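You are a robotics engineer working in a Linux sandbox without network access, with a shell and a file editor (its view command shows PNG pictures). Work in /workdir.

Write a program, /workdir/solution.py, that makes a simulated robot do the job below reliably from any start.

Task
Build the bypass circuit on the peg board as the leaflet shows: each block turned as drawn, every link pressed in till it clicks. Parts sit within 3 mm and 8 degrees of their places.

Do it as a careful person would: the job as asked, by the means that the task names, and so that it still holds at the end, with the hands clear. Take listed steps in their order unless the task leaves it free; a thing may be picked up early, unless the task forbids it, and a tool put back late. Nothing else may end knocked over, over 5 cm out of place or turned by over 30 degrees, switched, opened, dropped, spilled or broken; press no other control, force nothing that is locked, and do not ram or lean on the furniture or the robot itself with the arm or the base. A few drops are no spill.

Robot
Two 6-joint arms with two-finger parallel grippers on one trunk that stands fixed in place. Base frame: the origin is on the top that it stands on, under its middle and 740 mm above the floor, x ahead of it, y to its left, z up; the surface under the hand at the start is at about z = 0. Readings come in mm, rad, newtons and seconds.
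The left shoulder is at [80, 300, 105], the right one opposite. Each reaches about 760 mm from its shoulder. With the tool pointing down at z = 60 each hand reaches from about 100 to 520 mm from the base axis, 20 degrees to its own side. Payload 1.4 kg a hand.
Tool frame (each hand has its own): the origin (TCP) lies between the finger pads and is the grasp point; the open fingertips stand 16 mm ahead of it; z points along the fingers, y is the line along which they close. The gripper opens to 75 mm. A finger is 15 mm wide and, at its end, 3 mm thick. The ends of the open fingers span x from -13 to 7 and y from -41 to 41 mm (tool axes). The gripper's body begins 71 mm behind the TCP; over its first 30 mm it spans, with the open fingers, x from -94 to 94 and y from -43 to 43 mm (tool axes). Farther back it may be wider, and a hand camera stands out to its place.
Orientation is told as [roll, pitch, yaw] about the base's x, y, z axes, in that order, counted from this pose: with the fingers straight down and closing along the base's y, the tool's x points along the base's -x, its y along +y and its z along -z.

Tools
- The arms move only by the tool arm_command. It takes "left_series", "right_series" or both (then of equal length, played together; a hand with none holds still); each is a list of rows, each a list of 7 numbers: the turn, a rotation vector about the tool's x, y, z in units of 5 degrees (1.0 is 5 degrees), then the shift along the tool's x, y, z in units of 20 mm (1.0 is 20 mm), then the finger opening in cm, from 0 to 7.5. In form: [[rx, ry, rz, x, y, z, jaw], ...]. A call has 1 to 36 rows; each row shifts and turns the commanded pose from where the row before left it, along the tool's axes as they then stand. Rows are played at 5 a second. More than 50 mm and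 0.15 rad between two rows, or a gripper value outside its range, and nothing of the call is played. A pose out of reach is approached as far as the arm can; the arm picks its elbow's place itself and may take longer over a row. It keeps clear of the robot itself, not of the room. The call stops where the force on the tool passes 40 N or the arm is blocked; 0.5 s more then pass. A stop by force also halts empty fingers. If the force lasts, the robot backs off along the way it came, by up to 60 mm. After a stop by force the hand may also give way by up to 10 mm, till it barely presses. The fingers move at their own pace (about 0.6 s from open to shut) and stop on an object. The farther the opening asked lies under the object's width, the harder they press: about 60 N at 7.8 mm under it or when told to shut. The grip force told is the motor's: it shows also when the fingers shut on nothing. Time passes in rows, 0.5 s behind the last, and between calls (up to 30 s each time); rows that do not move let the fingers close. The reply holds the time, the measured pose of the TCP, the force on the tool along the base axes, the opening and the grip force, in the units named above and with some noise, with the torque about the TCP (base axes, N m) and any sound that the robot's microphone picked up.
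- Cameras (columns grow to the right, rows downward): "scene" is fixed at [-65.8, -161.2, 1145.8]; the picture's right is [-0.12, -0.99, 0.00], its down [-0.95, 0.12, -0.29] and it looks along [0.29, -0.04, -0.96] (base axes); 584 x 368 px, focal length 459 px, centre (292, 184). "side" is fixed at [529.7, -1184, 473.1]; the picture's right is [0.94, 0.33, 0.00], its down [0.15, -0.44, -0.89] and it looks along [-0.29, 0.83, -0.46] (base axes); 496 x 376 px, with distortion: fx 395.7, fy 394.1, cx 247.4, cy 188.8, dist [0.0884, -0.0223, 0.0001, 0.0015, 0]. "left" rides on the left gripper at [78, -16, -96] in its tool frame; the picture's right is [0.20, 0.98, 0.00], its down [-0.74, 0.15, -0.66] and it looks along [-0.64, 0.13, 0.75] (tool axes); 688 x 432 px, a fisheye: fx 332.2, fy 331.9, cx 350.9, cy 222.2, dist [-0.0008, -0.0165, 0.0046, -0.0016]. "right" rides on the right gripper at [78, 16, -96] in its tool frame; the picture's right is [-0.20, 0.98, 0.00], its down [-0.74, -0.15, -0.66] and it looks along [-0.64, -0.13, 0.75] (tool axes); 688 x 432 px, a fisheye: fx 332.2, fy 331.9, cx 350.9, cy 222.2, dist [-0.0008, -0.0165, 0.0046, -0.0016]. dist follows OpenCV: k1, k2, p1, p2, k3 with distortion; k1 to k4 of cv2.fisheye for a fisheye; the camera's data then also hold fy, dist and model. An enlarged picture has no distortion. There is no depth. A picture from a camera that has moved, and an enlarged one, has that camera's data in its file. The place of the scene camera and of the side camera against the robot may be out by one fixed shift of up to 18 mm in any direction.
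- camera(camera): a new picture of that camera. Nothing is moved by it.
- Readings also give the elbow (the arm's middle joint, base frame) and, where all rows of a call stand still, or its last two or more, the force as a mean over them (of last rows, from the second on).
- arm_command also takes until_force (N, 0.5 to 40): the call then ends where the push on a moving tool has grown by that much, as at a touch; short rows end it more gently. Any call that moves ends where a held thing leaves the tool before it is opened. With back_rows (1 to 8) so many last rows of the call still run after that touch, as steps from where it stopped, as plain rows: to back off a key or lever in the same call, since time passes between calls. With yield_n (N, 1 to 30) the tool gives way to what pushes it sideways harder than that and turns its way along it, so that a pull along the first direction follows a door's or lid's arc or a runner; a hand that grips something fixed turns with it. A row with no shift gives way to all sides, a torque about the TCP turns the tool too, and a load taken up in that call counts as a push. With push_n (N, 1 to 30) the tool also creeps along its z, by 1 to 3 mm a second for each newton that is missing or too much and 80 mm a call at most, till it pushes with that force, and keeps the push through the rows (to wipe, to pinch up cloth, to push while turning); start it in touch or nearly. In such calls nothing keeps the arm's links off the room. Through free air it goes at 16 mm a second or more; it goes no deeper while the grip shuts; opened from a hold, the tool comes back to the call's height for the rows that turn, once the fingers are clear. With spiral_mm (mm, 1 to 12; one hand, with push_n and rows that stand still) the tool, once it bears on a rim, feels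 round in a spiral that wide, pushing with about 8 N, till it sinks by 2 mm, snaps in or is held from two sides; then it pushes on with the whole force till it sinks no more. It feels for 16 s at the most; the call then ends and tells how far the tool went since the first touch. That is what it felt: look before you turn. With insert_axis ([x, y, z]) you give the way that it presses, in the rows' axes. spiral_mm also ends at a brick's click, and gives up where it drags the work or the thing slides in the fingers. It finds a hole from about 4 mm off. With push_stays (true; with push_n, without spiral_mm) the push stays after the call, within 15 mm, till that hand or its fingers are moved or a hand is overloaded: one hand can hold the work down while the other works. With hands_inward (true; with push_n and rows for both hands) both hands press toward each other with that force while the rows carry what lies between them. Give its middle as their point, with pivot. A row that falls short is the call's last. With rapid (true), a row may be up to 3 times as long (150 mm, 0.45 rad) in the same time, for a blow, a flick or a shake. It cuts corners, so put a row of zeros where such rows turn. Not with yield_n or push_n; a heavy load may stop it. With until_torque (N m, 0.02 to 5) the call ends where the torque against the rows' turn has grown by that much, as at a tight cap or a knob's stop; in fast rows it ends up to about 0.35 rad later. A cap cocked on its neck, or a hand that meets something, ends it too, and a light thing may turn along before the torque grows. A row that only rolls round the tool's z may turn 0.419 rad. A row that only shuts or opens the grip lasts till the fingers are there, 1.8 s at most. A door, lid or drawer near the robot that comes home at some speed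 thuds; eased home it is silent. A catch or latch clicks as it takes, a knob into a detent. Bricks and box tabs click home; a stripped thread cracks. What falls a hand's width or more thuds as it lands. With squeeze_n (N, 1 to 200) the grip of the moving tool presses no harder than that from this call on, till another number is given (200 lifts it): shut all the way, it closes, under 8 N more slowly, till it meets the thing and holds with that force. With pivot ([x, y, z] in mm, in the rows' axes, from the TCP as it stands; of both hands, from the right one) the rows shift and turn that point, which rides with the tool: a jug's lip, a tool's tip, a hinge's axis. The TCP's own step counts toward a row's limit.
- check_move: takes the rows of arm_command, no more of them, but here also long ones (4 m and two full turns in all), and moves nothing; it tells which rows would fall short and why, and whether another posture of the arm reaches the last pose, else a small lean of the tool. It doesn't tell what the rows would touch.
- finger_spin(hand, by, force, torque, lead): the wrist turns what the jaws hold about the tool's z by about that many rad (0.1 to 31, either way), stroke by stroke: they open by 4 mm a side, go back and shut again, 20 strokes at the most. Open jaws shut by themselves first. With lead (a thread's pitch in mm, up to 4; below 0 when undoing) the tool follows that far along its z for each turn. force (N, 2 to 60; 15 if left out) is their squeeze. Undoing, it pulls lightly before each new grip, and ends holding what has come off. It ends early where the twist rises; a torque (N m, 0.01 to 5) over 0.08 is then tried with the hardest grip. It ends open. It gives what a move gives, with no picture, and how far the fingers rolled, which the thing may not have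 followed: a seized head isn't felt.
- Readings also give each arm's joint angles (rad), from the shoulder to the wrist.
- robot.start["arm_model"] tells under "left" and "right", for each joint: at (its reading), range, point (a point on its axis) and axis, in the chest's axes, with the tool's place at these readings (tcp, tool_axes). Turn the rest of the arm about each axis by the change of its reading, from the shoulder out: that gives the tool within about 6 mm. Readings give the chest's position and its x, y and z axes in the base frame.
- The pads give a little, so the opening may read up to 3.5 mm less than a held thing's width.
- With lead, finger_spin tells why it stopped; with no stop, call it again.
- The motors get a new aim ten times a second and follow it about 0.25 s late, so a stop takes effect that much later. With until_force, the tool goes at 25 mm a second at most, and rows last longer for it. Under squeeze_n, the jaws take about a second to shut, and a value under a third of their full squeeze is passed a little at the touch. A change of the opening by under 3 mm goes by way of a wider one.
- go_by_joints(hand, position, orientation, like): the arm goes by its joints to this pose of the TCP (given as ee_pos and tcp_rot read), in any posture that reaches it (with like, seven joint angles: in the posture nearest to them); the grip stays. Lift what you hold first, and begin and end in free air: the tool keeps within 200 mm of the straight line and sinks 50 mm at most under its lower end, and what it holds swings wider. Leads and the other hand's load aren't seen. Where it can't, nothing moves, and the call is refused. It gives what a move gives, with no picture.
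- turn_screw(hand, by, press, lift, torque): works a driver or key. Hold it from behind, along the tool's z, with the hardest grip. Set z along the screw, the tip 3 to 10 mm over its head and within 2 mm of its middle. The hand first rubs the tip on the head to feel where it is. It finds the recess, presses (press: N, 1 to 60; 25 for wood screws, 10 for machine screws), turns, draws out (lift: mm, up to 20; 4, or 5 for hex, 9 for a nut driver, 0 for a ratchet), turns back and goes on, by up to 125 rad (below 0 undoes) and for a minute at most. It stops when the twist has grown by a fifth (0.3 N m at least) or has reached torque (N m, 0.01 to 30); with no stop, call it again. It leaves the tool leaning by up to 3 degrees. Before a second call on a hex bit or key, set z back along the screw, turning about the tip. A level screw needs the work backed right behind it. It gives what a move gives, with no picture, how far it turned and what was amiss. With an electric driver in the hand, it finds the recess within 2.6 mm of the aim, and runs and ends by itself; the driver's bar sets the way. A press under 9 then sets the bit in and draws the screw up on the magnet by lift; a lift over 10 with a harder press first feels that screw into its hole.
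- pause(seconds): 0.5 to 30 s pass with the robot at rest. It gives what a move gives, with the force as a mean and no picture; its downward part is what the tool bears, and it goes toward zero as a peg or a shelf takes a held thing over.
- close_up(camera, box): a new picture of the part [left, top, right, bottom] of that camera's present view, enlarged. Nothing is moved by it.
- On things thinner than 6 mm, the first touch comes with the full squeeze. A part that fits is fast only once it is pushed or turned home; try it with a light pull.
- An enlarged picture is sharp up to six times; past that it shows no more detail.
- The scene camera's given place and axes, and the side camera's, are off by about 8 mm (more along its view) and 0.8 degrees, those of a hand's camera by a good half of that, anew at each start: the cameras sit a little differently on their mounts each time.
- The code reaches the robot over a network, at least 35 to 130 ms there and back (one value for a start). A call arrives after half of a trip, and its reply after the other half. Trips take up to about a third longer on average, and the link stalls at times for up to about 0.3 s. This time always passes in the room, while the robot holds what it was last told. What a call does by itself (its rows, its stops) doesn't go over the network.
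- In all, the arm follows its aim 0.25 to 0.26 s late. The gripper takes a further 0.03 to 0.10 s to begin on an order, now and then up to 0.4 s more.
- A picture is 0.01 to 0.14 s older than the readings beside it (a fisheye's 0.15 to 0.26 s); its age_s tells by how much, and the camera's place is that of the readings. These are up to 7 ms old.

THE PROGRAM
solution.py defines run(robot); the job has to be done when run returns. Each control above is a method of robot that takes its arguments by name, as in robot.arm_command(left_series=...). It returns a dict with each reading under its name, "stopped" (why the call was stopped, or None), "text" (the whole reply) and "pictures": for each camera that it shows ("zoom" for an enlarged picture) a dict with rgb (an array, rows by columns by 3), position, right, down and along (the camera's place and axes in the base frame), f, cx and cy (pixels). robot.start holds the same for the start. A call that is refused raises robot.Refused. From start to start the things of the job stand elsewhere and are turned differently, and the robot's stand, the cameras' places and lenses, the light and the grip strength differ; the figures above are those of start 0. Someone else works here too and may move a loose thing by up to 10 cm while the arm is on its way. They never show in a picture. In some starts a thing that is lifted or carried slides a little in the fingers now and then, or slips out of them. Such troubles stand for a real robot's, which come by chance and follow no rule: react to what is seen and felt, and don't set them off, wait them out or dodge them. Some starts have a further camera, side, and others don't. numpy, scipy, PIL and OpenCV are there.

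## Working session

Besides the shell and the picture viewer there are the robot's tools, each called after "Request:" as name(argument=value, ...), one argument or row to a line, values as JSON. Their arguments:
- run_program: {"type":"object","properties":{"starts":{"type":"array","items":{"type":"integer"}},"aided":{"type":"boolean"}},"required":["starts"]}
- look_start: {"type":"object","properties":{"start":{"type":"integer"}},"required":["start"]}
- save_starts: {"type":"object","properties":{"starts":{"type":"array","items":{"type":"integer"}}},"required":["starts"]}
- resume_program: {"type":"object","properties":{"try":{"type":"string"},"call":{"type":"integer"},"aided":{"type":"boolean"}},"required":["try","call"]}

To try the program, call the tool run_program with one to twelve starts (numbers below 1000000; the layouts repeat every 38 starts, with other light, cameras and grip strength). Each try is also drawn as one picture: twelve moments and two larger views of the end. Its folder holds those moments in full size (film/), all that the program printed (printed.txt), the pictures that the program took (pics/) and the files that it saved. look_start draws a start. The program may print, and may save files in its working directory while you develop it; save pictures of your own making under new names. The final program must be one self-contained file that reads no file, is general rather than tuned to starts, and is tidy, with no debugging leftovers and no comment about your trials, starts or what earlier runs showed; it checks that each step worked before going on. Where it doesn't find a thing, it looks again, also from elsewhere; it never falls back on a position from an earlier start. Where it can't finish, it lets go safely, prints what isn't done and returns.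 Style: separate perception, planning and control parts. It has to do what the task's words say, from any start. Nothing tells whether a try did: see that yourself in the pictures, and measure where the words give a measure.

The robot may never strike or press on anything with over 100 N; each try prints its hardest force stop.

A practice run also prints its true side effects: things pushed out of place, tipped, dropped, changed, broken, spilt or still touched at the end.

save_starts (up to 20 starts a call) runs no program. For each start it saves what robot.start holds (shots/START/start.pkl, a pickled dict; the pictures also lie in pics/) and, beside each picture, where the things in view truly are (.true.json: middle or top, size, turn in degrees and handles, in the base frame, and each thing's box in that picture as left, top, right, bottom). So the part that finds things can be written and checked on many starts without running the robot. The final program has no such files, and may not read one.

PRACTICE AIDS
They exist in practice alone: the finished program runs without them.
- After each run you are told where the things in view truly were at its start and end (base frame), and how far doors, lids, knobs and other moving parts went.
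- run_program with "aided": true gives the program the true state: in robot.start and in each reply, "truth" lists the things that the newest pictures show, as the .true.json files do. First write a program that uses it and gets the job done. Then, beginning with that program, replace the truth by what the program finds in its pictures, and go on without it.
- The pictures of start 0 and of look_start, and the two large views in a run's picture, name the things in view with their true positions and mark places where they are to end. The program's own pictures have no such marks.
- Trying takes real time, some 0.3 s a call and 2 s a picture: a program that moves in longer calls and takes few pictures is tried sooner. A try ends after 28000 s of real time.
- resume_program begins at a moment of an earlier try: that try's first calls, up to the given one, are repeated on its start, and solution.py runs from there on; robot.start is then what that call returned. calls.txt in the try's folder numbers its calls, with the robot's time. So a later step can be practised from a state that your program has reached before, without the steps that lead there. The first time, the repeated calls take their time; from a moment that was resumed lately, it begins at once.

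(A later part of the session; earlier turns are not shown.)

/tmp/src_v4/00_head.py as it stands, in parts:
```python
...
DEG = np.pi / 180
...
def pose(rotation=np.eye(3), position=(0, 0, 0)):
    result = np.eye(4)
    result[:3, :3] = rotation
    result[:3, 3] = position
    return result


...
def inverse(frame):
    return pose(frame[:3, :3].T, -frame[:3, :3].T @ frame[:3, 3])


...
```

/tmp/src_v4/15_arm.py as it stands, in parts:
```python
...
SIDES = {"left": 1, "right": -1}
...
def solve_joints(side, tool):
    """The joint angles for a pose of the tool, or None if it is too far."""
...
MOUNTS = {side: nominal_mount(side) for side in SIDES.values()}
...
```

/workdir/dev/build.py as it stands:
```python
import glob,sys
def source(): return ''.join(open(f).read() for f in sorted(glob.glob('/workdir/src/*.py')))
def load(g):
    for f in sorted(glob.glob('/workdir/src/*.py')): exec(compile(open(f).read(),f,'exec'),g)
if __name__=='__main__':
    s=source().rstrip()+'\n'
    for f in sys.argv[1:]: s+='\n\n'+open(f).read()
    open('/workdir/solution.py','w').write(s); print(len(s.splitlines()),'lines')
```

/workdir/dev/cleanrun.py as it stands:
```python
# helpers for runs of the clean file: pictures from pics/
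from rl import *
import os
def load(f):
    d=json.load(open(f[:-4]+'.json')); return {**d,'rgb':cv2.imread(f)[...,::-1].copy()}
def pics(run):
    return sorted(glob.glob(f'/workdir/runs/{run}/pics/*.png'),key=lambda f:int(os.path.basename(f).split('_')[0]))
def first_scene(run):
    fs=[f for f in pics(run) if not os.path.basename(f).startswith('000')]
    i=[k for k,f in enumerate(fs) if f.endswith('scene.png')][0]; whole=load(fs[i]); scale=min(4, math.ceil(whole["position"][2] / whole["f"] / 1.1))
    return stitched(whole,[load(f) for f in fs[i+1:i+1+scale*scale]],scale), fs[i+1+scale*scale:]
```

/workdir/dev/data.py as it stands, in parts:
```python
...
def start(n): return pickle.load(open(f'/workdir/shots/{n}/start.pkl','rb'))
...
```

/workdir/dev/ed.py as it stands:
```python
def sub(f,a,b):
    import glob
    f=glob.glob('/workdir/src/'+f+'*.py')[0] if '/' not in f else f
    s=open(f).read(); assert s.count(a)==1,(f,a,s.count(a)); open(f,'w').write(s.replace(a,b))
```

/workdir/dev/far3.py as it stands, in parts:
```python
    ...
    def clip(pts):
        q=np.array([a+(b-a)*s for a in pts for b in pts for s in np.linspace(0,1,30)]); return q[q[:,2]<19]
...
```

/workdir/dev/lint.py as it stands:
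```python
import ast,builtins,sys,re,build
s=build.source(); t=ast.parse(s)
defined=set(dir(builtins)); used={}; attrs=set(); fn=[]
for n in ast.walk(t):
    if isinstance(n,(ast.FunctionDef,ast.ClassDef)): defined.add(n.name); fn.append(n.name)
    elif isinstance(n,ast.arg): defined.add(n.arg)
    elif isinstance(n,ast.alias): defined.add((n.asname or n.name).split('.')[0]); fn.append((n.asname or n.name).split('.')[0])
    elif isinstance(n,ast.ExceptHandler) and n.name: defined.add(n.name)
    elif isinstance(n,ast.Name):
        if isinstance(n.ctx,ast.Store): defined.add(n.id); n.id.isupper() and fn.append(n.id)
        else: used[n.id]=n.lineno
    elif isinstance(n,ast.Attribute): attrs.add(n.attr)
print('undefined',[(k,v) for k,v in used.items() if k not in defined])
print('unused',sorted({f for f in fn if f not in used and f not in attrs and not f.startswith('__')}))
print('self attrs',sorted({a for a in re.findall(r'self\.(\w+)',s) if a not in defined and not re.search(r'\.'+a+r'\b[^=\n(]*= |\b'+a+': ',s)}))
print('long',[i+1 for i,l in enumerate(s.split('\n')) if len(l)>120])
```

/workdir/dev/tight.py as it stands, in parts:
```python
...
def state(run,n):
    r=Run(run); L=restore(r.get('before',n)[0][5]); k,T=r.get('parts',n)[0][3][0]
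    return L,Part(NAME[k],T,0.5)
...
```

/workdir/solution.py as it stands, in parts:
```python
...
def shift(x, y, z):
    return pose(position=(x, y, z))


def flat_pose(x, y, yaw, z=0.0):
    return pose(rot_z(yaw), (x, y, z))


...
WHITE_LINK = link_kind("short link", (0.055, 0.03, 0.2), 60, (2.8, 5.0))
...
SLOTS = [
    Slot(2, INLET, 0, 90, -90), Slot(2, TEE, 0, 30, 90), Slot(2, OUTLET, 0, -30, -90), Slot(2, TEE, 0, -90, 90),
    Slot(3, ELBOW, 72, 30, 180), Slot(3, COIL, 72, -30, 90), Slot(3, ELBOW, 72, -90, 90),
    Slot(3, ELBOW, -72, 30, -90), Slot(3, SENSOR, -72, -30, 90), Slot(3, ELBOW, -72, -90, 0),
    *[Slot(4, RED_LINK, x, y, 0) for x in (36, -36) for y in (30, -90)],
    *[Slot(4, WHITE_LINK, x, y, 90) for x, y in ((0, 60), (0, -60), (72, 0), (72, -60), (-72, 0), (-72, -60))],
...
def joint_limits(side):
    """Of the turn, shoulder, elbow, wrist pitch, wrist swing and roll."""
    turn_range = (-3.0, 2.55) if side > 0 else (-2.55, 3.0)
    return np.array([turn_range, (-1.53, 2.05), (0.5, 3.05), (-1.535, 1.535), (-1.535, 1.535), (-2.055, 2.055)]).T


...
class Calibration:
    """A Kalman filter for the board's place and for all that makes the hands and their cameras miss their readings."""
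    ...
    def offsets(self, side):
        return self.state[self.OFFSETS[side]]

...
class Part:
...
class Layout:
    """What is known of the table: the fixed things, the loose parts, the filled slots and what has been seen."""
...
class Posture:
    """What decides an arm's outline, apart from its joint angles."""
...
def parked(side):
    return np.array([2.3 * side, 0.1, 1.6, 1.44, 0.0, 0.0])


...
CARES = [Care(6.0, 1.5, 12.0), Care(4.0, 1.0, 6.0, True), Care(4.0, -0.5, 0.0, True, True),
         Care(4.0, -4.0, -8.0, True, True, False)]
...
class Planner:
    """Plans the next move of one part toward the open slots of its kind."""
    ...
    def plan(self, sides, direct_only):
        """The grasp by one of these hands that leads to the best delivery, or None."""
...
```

View /tmp/ends.png

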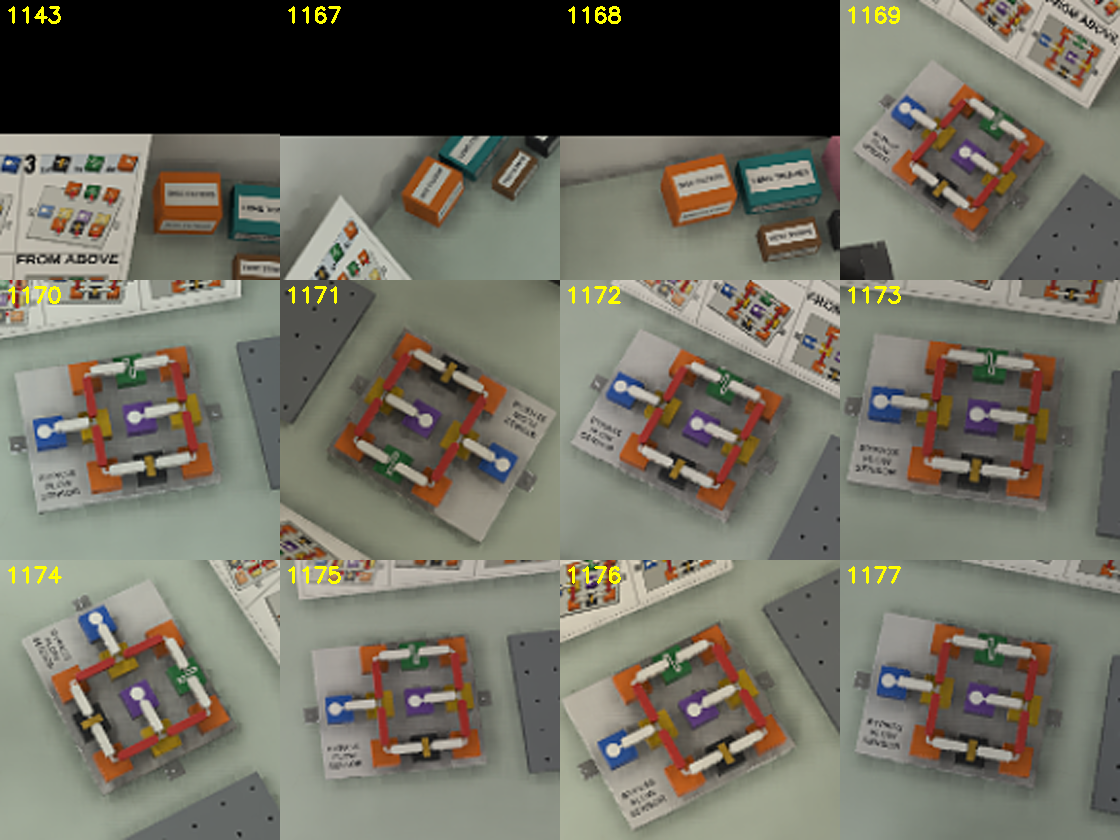

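View /workdir/runs/043_start1167/film.png

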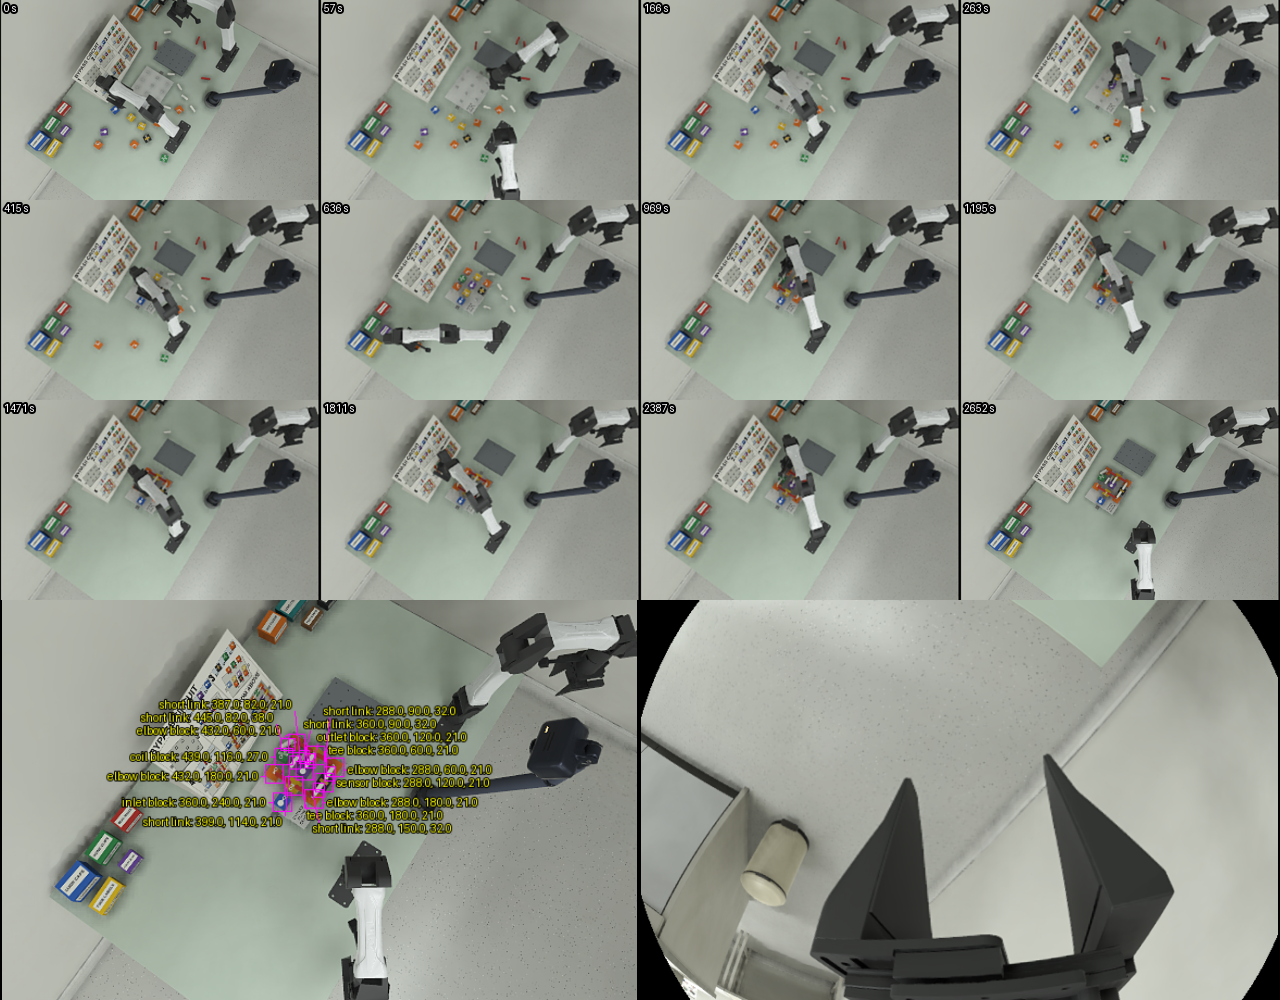

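```bash
cd /workdir/dev; export OMP_NUM_THREADS=1; cat > poses1167.py <<'EOF'
from cleanrun import *
np.set_printoptions(precision=0,suppress=True,linewidth=200)
run='043_start1167'; calls=[l.split() for l in open(f'/workdir/runs/{run}/calls.txt') if l[0].isdigit()]
cams=[c for c in calls if c[3] in('camera','close_up')]; fs=[f for f in pics(run) if not os.path.basename(f).startswith('000')]
print(len(cams),len(fs)); last=None
for c,f in zip(cams,fs):
    t=float(c[1])
    if not f.endswith('left.png') or not 1380<t<1960: continue
    d=json.load(open(f[:-4]+'.json')); u,_,vt=np.linalg.svd(np.stack([d['right'],d['down'],d['along']],1)); T=pose(u@vt,d['position'])@inverse(MOUNTS[1]); j=solve_joints(1,T)
    print(c[0],int(t),os.path.basename(f)[:-9],T[:3,3],None if j is None else j/DEG)
EOF
python3 poses1167.py; python3 - <<'EOF'
import cv2,glob,numpy as np
t=[]
for s in (1143,1168,1167):
    im=cv2.imread(sorted(glob.glob(f'/workdir/runs/043_start{s}/film/*'))[-1]); hsv=cv2.cvtColor(im,cv2.COLOR_BGR2HSV)
    m=lambda a,b:cv2.blur(((hsv[...,1]>110)&(hsv[...,2]>50)&(hsv[...,0]>=a)&(hsv[...,0]<=b)).astype('f4'),(80,80))
    sc=np.minimum(m(0,4)+m(172,180),m(7,16))*np.sqrt(m(125,150)); y,x=np.unravel_index(sc.argmax(),sc.shape); k=85; im=cv2.copyMakeBorder(im,k,k,k,k,0)
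    t.append(cv2.resize(im[y:y+2*k,x:x+2*k],(420,420),interpolation=cv2.INTER_CUBIC)); cv2.putText(t[-1],str(s),(5,22),0,.7,(0,255,255),2)
cv2.imwrite('/tmp/ends.png',np.hstack(t))
EOF
```

```text
322 322
954 1436 1012 [182.  42.  66.] [-73.   4. 114.  56.   2. -52.]
963 1449 1021 [181.  39.  65.] [-75.   1. 118.  50.   6. -49.]
969 1458 1027 [321. 167.  71.] [-24.  10. 106.  60.   0.  24.]
982 1474 1041 [323. 168.  84.] [-23.   7. 105.  60.  -1.  22.]
1018 1559 1078 [174.  35.  58.] [-79.  15. 106.  63.  11. -44.]
1027 1572 1087 [178.  25.  56.] [-78.  17. 103.  63.  11. -46.]
1035 1582 1095 [424.  71.  70.] [-42.  46.  56.  80.  13. -48.]
1062 1614 1122 [425.  71.  69.] [-41.  46.  55.  80.  13. -48.]
1090 1647 1151 [425.  73.  69.] [-41.  46.  55.  81.  13. -48.]
1116 1677 1177 [422.  68.  67.] [-42.  47.  55.  81.  13. -48.]
1127 1688 1188 [434.  61.  76.] [-42.  47.  52.  80.  14. -48.]
1135 1694 1196 [434.  61.  81.] [-42.  46.  52.  80.  14. -48.]
1148 1710 1209 [340. 122. 105.] [-35.  16.  90.  67.   2. -14.]
1151 1713 1212 [422.  82.  96.] [-35.  36.  63.  73.   2. -36.]
1154 1721 1216 [420.  66.  89.] [-30.  37.  62.  74.   2.  46.]
1157 1727 1219 [397.  88.  88.] [-28.  30.  74.  70.   2.  47.]
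1160 1733 1222 [389.  98.  86.] [-29.  11. 102.  43.   3.  37.]
1173 1754 1235 [374.  94.  87.] [-35.   1. 117.  29.  14.  40.]
1178 1763 1240 [399.  84.  97.] [-28.  25.  80.  67.   3.  69.]
1181 1773 1243 [394.  62.  73.] [-37.  39.  64.  81.  18.  76.]
1185 1782 1247 [394.  92.  80.] [-25.  21.  91.  54.  -5.  45.]
1188 1790 1250 [382.  85.  89.] [-39.  13. 100.  43.   6. -21.]
1193 1796 1255 [392.  91.  96.] [-37.  28.  76.  68.   3. -35.]
1196 1804 1258 [389.  79.  92.] [-30.  29.  76.  70.   2.  47.]
1199 1811 1262 [510. 131.  69.] [-23.  27.  87.  34.  14.  26.]
1212 1827 1275 [516. 131.  72.] [-23.  27.  87.  33.  14.  24.]
1217 1832 1280 [503. 131.  96.] [-22.  32.  71.  53.   8.  18.]
1220 1839 1283 [519. 124. 104.] [ -32.   35.   70.   63.   18. -109.]
1223 1850 1286 [501. 355.  95.] [  6.  26.  79.  53.  -6. -34.]
1226 1855 1289 [485. 311.  89.] [ -2.   9. 110.  21.  13.  17.]
1230 1861 1293 [513.  -7.  90.] [-36.  35.  73.  31.   7.   7.]
1247 1922 1311 [398.  61.  95.] [-30.  25.  81.  67.   2.  93.]
1250 1929 1314 [359. 168.  90.] [-17.   8. 104.  62.   3.  81.]
```

View /tmp/ends.png

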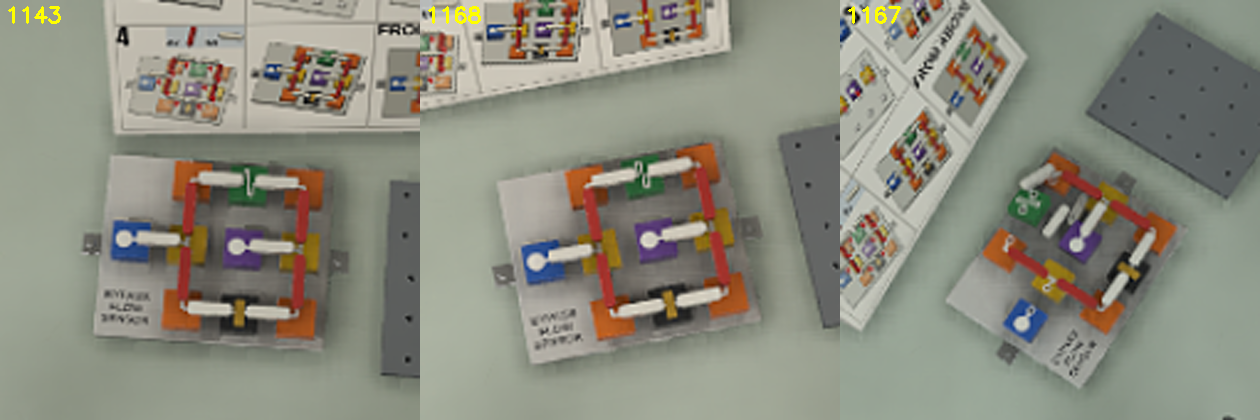

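```bash
cd /workdir/dev; export OMP_NUM_THREADS=1; cat > j3max.py <<'EOF'
from cleanrun import *
np.set_printoptions(precision=1,suppress=True,linewidth=200)
def js(run,name):
    out=[]
    for f in glob.glob(f'/workdir/runs/{run}/pics/*_{name}.json'):
        d=json.load(open(f)); u,_,vt=np.linalg.svd(np.stack([d['right'],d['down'],d['along']],1)); j=solve_joints(SIDES[name],pose(u@vt,d['position'])@inverse(MOUNTS[SIDES[name]]))
        if j is not None and not os.path.basename(f).startswith('00'): out.append(j/DEG)
    return np.array(out)
for run,name,off in [('043_start1167','left',6.4),('042_start787','left',6.4),('031_start27','left',6.4),('043_start1167','right',-3.3),('042_start780','left',4),('042_start783','left',3.2),('042_start782','right',3.2),('041_start389','right',3.8),('041_start385','right',3.2),('041_start385','left',4.1),('041_start381','left',3.7),('043_start1173','right',None),('042_start784','left',0),('041_start382','right',-2.3),('041_start390','right',-4.2),('042_start776','right',-.9)]:
    J=js(run,name); print(run,name,off,len(J),'top j3',np.sort(J[:,3])[-8:],'j5',J[:,5].min().round(),J[:,5].max().round())
EOF
python3 j3max.py; grep -h "RECOVER.*short\|! short" ../runs/040_start{109,71,8}/out.txt | cut -c1-220 | head; grep -h SETUP ../runs/040_start{109,8}/out.txt; python3 - <<'EOF'
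import pickle,glob
d=pickle.load(open(sorted(glob.glob('/workdir/shots/*/start.pkl'))[0],'rb'))
m=d['arm_model']['left']; print([ (j['range']) for j in (m['joints'] if 'joints' in m else m) if isinstance(j,dict)] if True else 0)
EOF
```

```text
043_start1167 left 6.4 191 top j3 [80.4 80.5 80.5 80.5 80.5 80.5 80.5 81.4] j5 -109.0 114.0
042_start787 left 6.4 269 top j3 [74.7 75.5 75.6 75.6 75.9 76.2 76.4 77.4] j5 -109.0 106.0
031_start27 left 6.4 94 top j3 [73.3 73.4 74.3 75.2 76.4 76.9 77.  78.5] j5 -108.0 112.0
043_start1167 right -3.3 26 top j3 [74.2 74.3 75.1 79.8 81.1 83.1 83.9 86.8] j5 -96.0 104.0
042_start780 left 4 32 top j3 [71.  71.9 73.  74.7 75.1 75.3 76.3 76.5] j5 -113.0 112.0
042_start783 left 3.2 10 top j3 [47.  57.9 60.3 62.8 70.2 70.3 71.1 73. ] j5 -82.0 83.0
042_start782 right 3.2 49 top j3 [77.1 78.1 79.1 79.4 79.6 79.9 80.3 81. ] j5 -107.0 114.0
041_start389 right 3.8 105 top j3 [69.6 69.7 69.8 70.2 73.1 77.1 78.2 79.7] j5 -113.0 109.0
041_start385 right 3.2 91 top j3 [77.3 77.5 77.7 78.  79.5 80.7 81.1 84.1] j5 -114.0 107.0
041_start385 left 4.1 61 top j3 [71.4 71.9 72.3 72.7 72.8 76.6 77.3 79.7] j5 -113.0 103.0
041_start381 left 3.7 107 top j3 [72.9 73.1 74.3 75.7 75.8 76.8 77.3 79.4] j5 -104.0 102.0
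043_start1173 right None 131 top j3 [77.7 77.9 78.1 78.6 79.  79.5 80.5 80.9] j5 -103.0 114.0
042_start784 left 0 90 top j3 [73.8 74.  74.  75.9 77.  78.3 79.  79.5] j5 -110.0 104.0
041_start382 right -2.3 115 top j3 [77.5 77.6 78.9 80.7 81.9 82.4 83.9 84. ] j5 -103.0 114.0
041_start390 right -4.2 32 top j3 [73.6 74.7 75.2 76.2 76.4 78.3 78.8 79.3] j5 -104.0 109.0
042_start776 right -0.9 106 top j3 [75.1 75.2 75.3 75.5 75.5 76.2 79.1 81.5] j5 -113.0 108.0
 186  399    ! short row 4 (row 4: the arm would meet the robot's body; short by 15.0 mm and 0.017 rad)
 187  400    ! short row 1 (row 1: the arm would meet the robot's body; short by 23.0 mm and 0.035 rad)
 188  401    ! short row 1 (row 1: the arm would meet the robot's body; short by 20.0 mm and 0.035 rad)
 188  401  RECOVER the right arm fell short [(74.9, array([-112.1,  490.5,  156.3])), (74.9, array([113.5, 149.6,  60.7]))]
 191  406    ! short row 1 (row 1: the arm would meet the robot's body; short by 22.0 mm and 0.035 rad)
 192  407    ! short row 1 (row 1: the arm would meet the robot's body; short by 21.0 mm and 0.035 rad)
 193  408    ! short row 1 (row 1: the arm would meet the robot's body; short by 23.0 mm and 0.035 rad)
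 193  408  RECOVER the right arm fell short [(74.9, array([-112.2,  490.5,  156.3])), (74.9, array([113.6, 150.2,  60.8]))]
 211  484    ! short row 3 (row 3: the arm would meet the robot's body; short by 6.0 mm and 0.017 rad)
 221  504    ! short row 1 (row 1: the arm would meet the robot's body; short by 3.0 mm and 0.0 rad)
  52  126  SETUP [ 422.  -206.9    0.8] [array([ 0.2,  0. ,  0.5,  1.3, -1. , -0.2]), array([ 0.6,  0.3, -0.2,  2. , -1.9, -0.4])] real 220
  49  110  SETUP [ 347.4 -253.6   -0. ] [array([-1.1, -0.5,  0.6, -0.3,  0.5,  1.1]), array([-1.1,  0.3, -0.1,  2.7,  0.4, -1. ])] real 171
[]
```

```bash
cd /workdir/dev; export OMP_NUM_THREADS=1; python3 - <<'EOF'
from ed import sub
sub('40','''    def limited(self, joints, spare=0.045):
        """The nearest joint angles that keep off the joints' ends, where the arm would stop."""
        low, high = joint_limits(self.side) + self.offsets
        return np.clip(joints, low + spare, high - spare)

    def allows(self, joints, spare):
        low, high = joint_limits(self.side)
        if np.any(joints - self.offsets < low + spare) or np.any(joints - self.offsets > high - spare):
            return False
''','''    def ends(self, spare):
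        """How far the joints may go: each stops where either its true angle or its reading gets to its limit."""
        low, high = joint_limits(self.side)
        return low + np.maximum(self.offsets, 0) + spare, high + np.minimum(self.offsets, 0) - spare

    def limited(self, joints, spare=0.045):
        """The nearest joint angles that keep off the joints' ends."""
        return np.clip(joints, *self.ends(spare))

    def allows(self, joints, spare):
        low, high = self.ends(spare)
        if np.any(joints < low) or np.any(joints > high):
            return False
''')
sub('70','MOST_SECONDS = 6000','MOST_SECONDS = 3300')
EOF
python3 build.py; python3 lint.py; grep -n "joint_limits" ../solution.py; for d in ../runs/0{31,32,40,41,42,43}_*; do grep -q "is built" $d/printed.txt && tail -1 $d/calls.txt | awk '{print $2}'; done | sort -n | tail -4 | tr '\n' ' '; cat > smoke_limits.py <<'EOF'
from rl import *
C=Calibration(); C.state[:3]=343,172,4*DEG; C.state[C.OFFSETS[1]]=np.array([4.9,-.2,.2,6.4,-1.9,-.7])*DEG; C.state[C.OFFSETS[-1]]=np.array([3.5,-.6,-.4,-3.3,1.7,-1.7])*DEG
L=Layout(C); L.filled=[s for s in SLOTS if s.kind is not WHITE_LINK]; t0=time.time()
for slot in [s for s in SLOTS if s.kind is WHITE_LINK and s.x==72]:
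    part=Part(WHITE_LINK,flat_pose(200,60,2.6)@shift(0,0,7),.5,200.); L.loose=[part]
    p=Planner(L,part,[slot],{s:parked(s) for s in (1,-1)},CARES[0]).plan((1,),True); print(slot,p and (p.side,round(p.cost,1)))
print(Posture(1,C.offsets(1)).allows(parked(1),.045),time.time()-t0)
EOF
timeout 40 python3 smoke_limits.py; cp ../solution.py /tmp/solution_v5.py; md5sum ../solution.py
```

```text
2685 lines
undefined []
unused ['run']
self attrs []
long []
496:def joint_limits(side):
1486:        low, high = joint_limits(self.side)
1821.3 1830.0 1933.7 2534.9 short link at (72, 0) on the board (1, np.float64(2.1))
short link at (72, -60) on the board (1, np.float64(2.4))
True 0.13124871253967285
d1592459cc03b80818fc08ef3921854d  ../solution.py
```

Request:
run_program(
  starts=[1205,1211,1183,1198],
  aided=false,
)

```text
start 1205: the program ran to its end; ended at 1535 s after 939 calls; force stops 0; side effects: none; picture: runs/044_start1205/film.png
truly, at the start (base frame, mm): inlet block middle [463.0, 371.0, 9.0], turned 75.0 degrees; outlet block middle [439.0, 515.0, 9.0], turned 41.0 degrees; tee block middle [271.0, 365.0, 9.0], turned 101.0 degrees; tee block middle [354.0, 356.0, 9.0], turned 176.0 degrees; coil block middle [58.0, 447.0, 9.0], turned 105.0 degrees; sensor block middle [204.0, 407.0, 9.0], turned -28.0 degrees; elbow block middle [248.0, 476.0, 9.0], turned 83.0 degrees; elbow block middle [205.0, 297.0, 9.0], turned -75.0 degrees; elbow block middle [138.0, 158.0, 9.0], turned 69.0 degrees; elbow block middle [423.0, 594.0, 9.0], turned -92.0 degrees; short link middle [212.0, 36.0, 9.0], turned 153.0 degrees; short link middle [301.0, -6.0, 9.0], turned -152.0 degrees; short link middle [207.0, 186.0, 9.0], turned -164.0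 degrees; short link middle [73.0, 109.0, 9.0], turned 159.0 degrees; short link middle [152.0, 75.0, 9.0], turned 177.0 degrees; short link middle [478.0, -237.0, 9.0], turned 40.0 degrees
truly, at the end (base frame, mm): inlet block middle [360.0, 240.0, 21.0], turned -90.0 degrees; outlet block middle [360.0, 120.0, 21.0], turned -90.0 degrees; tee block middle [360.0, 60.0, 21.0], turned -90.0 degrees; tee block middle [360.0, 180.0, 21.0], turned -90.0 degrees; coil block middle [432.0, 120.0, 21.0], turned -91.0 degrees; sensor block middle [288.0, 120.0, 21.0], turned -91.0 degrees; elbow block middle [288.0, 60.0, 21.0], turned 0.0 degrees; elbow block middle [288.0, 180.0, 21.0], turned -90.0 degrees; elbow block middle [432.0, 60.0, 21.0], turned 90.0 degrees; elbow block middle [432.0, 180.0, 21.0], turned -180.0 degrees; short link middle [288.0, 150.0, 32.0], turned 90.0 degrees; short link middle [288.0, 90.0, 32.0], turned 90.0 degrees; short link middle [432.0, 150.0, 32.0], turned 90.0 degrees; short link middle [360.0, 90.0, 32.0], turned 90.0 degrees; short link middle [360.0, 210.0, 32.0], turned -90.0 degrees; short link middle [432.0, 90.0, 32.0], turned 90.0 degrees
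Trouble: the inlet block isn't where it was.
Trouble: the long link slipped in the left hand.
Trouble: the long link slipped in the left hand.
The circuit is built.

start 1211: the program ran to its end; ended at 2089 s after 1210 calls; force stops 0; side effects: none; picture: runs/044_start1211/film.png
truly, at the start (base frame, mm): inlet block middle [341.0, -41.0, 9.0], turned -145.0 degrees; outlet block middle [47.0, 93.0, 9.0], turned -14.0 degrees; tee block middle [208.0, -91.0, 9.0], turned 121.0 degrees; tee block middle [173.0, -186.0, 9.0], turned 71.0 degrees; coil block middle [273.0, -22.0, 9.0], turned -133.0 degrees; sensor block middle [310.0, 171.0, 9.0], turned 133.0 degrees; elbow block middle [0.0, -152.0, 9.0], turned 167.0 degrees; elbow block middle [95.0, 18.0, 9.0], turned -66.0 degrees; elbow block middle [210.0, 32.0, 9.0], turned 116.0 degrees; elbow block middle [259.0, 114.0, 9.0], turned 178.0 degrees; short link middle [328.0, -296.0, 9.0], turned -172.0 degrees; short link middle [365.0, -424.0, 9.0], turned 39.0 degrees; short link middle [457.0, -482.0, 9.0], turned 21.0 degrees; short link middle [600.0, -237.0, 11.0], turned 140.0 degrees; short link middle [412.0, -383.0, 9.0], turned 117.0 degrees; short link middle [343.0, -369.0, 9.0], turned -169.0 degrees
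truly, at the end (base frame, mm): inlet block middle [368.0, -142.0, 21.0], turned -45.0 degrees; outlet block middle [452.0, -226.0, 21.0], turned -45.0 degrees; tee block middle [410.0, -184.0, 21.0], turned -44.0 degrees; tee block middle [495.0, -268.0, 21.0], turned -45.0 degrees; coil block middle [503.0, -175.0, 21.0], turned 135.0 degrees; sensor block middle [402.0, -277.0, 21.0], turned 136.0 degrees; elbow block middle [546.0, -218.0, 21.0], turned 135.0 degrees; elbow block middle [359.0, -235.0, 21.0], turned -45.0 degrees; elbow block middle [444.0, -320.0, 21.0], turned 45.0 degrees; elbow block middle [461.0, -133.0, 21.0], turned -135.0 degrees; short link middle [423.0, -298.0, 32.0], turned 134.0 degrees; short link middle [482.0, -154.0, 32.0], turned 135.0 degrees; short link middle [389.0, -163.0, 32.0], turned 134.0 degrees; short link middle [525.0, -197.0, 32.0], turned 135.0 degrees; short link middle [474.0, -247.0, 32.0], turned -45.0 degrees; short link middle [380.0, -256.0, 32.0], turned 135.0 degrees
Trouble: the outlet block isn't where it was.
Trouble: the left arm fell short.
Trouble: the short link slipped in the right hand.
Trouble: the coil block slipped in the right hand.
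The circuit is built.

start 1183: the program ran to its end; ended at 1662 s after 1018 calls; force stops 0; side effects: none; picture: runs/044_start1183/film.png
truly, at the start (base frame, mm): inlet block middle [493.0, 350.0, 9.0], turned -25.0 degrees; outlet block middle [155.0, 385.0, 9.0], turned 132.0 degrees; tee block middle [232.0, 213.0, 9.0], turned -23.0 degrees; tee block middle [218.0, 129.0, 9.0], turned 147.0 degrees; coil block middle [468.0, 282.0, 9.0], turned -177.0 degrees; sensor block middle [475.0, 123.0, 9.0], turned 57.0 degrees; elbow block middle [364.0, 229.0, 9.0], turned -14.0 degrees; elbow block middle [129.0, 141.0, 9.0], turned 83.0 degrees; elbow block middle [554.0, 252.0, 9.0], turned -74.0 degrees; elbow block middle [335.0, 391.0, 9.0], turned -60.0 degrees; short link middle [238.0, 31.0, 6.0], turned -123.0 degrees; short link middle [155.0, 10.0, 9.0], turned 104.0 degrees; short link middle [479.0, -181.0, 9.0], turned 120.0 degrees; short link middle [178.0, -356.0, 9.0], turned -42.0 degrees; short link middle [166.0, -217.0, 9.0], turned 29.0 degrees; short link middle [163.0, -441.0, 9.0], turned -37.0 degrees
truly, at the end (base frame, mm): inlet block middle [360.0, 40.0, 21.0], turned -90.0 degrees; outlet block middle [360.0, -80.0, 21.0], turned -90.0 degrees; tee block middle [360.0, -140.0, 21.0], turned -90.0 degrees; tee block middle [360.0, -20.0, 21.0], turned -89.0 degrees; coil block middle [432.0, -80.0, 21.0], turned 89.0 degrees; sensor block middle [288.0, -80.0, 21.0], turned 90.0 degrees; elbow block middle [288.0, -20.0, 21.0], turned -90.0 degrees; elbow block middle [288.0, -140.0, 21.0], turned 0.0 degrees; elbow block middle [432.0, -140.0, 21.0], turned 90.0 degrees; elbow block middle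 [432.0, -20.0, 21.0], turned -179.0 degrees; short link middle [432.0, -110.0, 32.0], turned 90.0 degrees; short link middle [288.0, -50.0, 32.0], turned 90.0 degrees; short link middle [360.0, 10.0, 32.0], turned 90.0 degrees; short link middle [360.0, -110.0, 32.0], turned 90.0 degrees; short link middle [288.0, -110.0, 32.0], turned 90.0 degrees; short link middle [432.0, -50.0, 32.0], turned 90.0 degrees
Trouble: the elbow block slipped in the left hand.
Trouble: the elbow block slipped in the right hand.
The circuit is built.

start 1198: the program ran to its end; ended at 1758 s after 1004 calls; force stops 0; side effects: none; picture: runs/044_start1198/film.png
truly, at the start (base frame, mm): inlet block middle [281.0, 180.0, 9.0], turned -65.0 degrees; outlet block middle [134.0, -63.0, 9.0], turned 95.0 degrees; tee block middle [481.0, 173.0, 9.0], turned 159.0 degrees; tee block middle [200.0, -129.0, 9.0], turned -8.0 degrees; coil block middle [287.0, 56.0, 9.0], turned 50.0 degrees; sensor block middle [558.0, 120.0, 9.0], turned -90.0 degrees; elbow block middle [209.0, -12.0, 9.0], turned 154.0 degrees; elbow block middle [410.0, 188.0, 9.0], turned -163.0 degrees; elbow block middle [280.0, 275.0, 9.0], turned 177.0 degrees; elbow block middle [476.0, 43.0, 9.0], turned 105.0 degrees; short link middle [433.0, -562.0, 9.0], turned -18.0 degrees; short link middle [176.0, -384.0, 9.0], turned 8.0 degrees; short link middle [241.0, -292.0, 9.0], turned 105.0 degrees; short link middle [512.0, -441.0, 9.0], turned -137.0 degrees; short link middle [149.0, -304.0, 9.0], turned -109.0 degrees; short link middle [156.0, -498.0, 9.0], turned 69.0 degrees
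truly, at the end (base frame, mm): inlet block middle [360.0, -60.0, 21.0], turned -90.0 degrees; outlet block middle [360.0, -180.0, 21.0], turned -90.0 degrees; tee block middle [360.0, -120.0, 21.0], turned -90.0 degrees; tee block middle [360.0, -240.0, 21.0], turned -90.0 degrees; coil block middle [432.0, -180.0, 21.0], turned 90.0 degrees; sensor block middle [288.0, -180.0, 21.0], turned -90.0 degrees; elbow block middle [432.0, -120.0, 21.0], turned 180.0 degrees; elbow block middle [288.0, -120.0, 21.0], turned -90.0 degrees; elbow block middle [288.0, -240.0, 21.0], turned 0.0 degrees; elbow block middle [432.0, -240.0, 21.0], turned 90.0 degrees; short link middle [432.0, -150.0, 32.0], turned 90.0 degrees; short link middle [288.0, -150.0, 32.0], turned 90.0 degrees; short link middle [360.0, -90.0, 32.0], turned -89.0 degrees; short link middle [288.0, -210.0, 32.0], turned -91.0 degrees; short link middle [432.0, -210.0, 32.0], turned 90.0 degrees; short link middle [360.0, -210.0, 32.0], turned -90.0 degrees
The circuit is built.
```

```bash
cd /workdir; cmp solution.py runs/044_start1205/solution.py && echo same; python3 - <<'EOF'
import cv2,glob,numpy as np
t=[]
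for s in (1205,1211,1183,1198):
    im=cv2.imread(sorted(glob.glob(f'/workdir/runs/044_start{s}/film/*'))[-1]); hsv=cv2.cvtColor(im,cv2.COLOR_BGR2HSV)
    m=lambda a,b:cv2.blur(((hsv[...,1]>110)&(hsv[...,2]>50)&(hsv[...,0]>=a)&(hsv[...,0]<=b)).astype('f4'),(80,80))
    sc=np.minimum(m(0,4)+m(172,180),m(7,16))*np.sqrt(m(125,150)); y,x=np.unravel_index(sc.argmax(),sc.shape); k=85; im=cv2.copyMakeBorder(im,k,k,k,k,0)
    t.append(cv2.resize(im[y:y+2*k,x:x+2*k],(380,380),interpolation=cv2.INTER_CUBIC)); cv2.putText(t[-1],str(s),(5,22),0,.7,(0,255,255),2)
cv2.imwrite('/tmp/ends.png',np.hstack(t))
EOF
```

```text
same
```

View /tmp/ends.png

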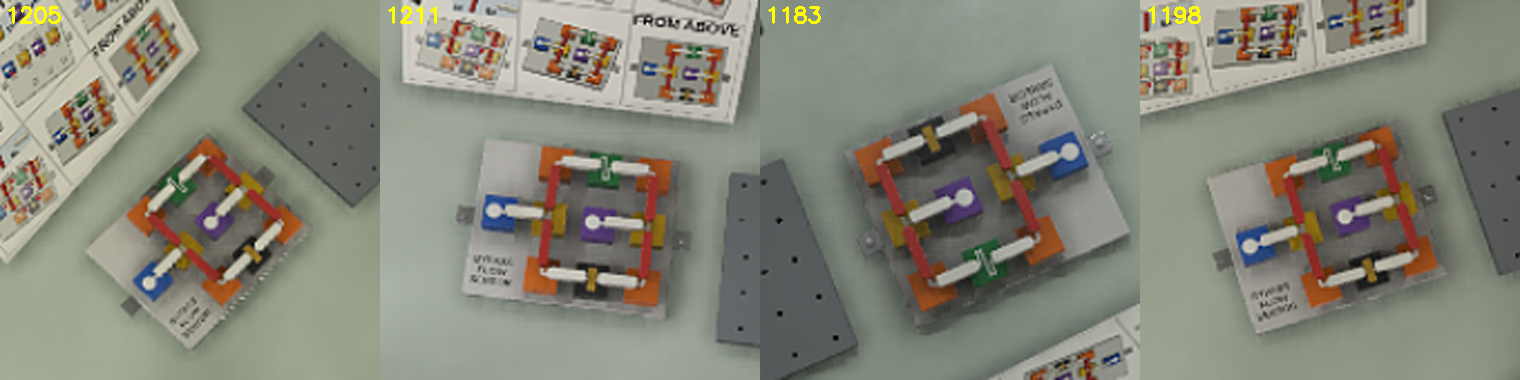

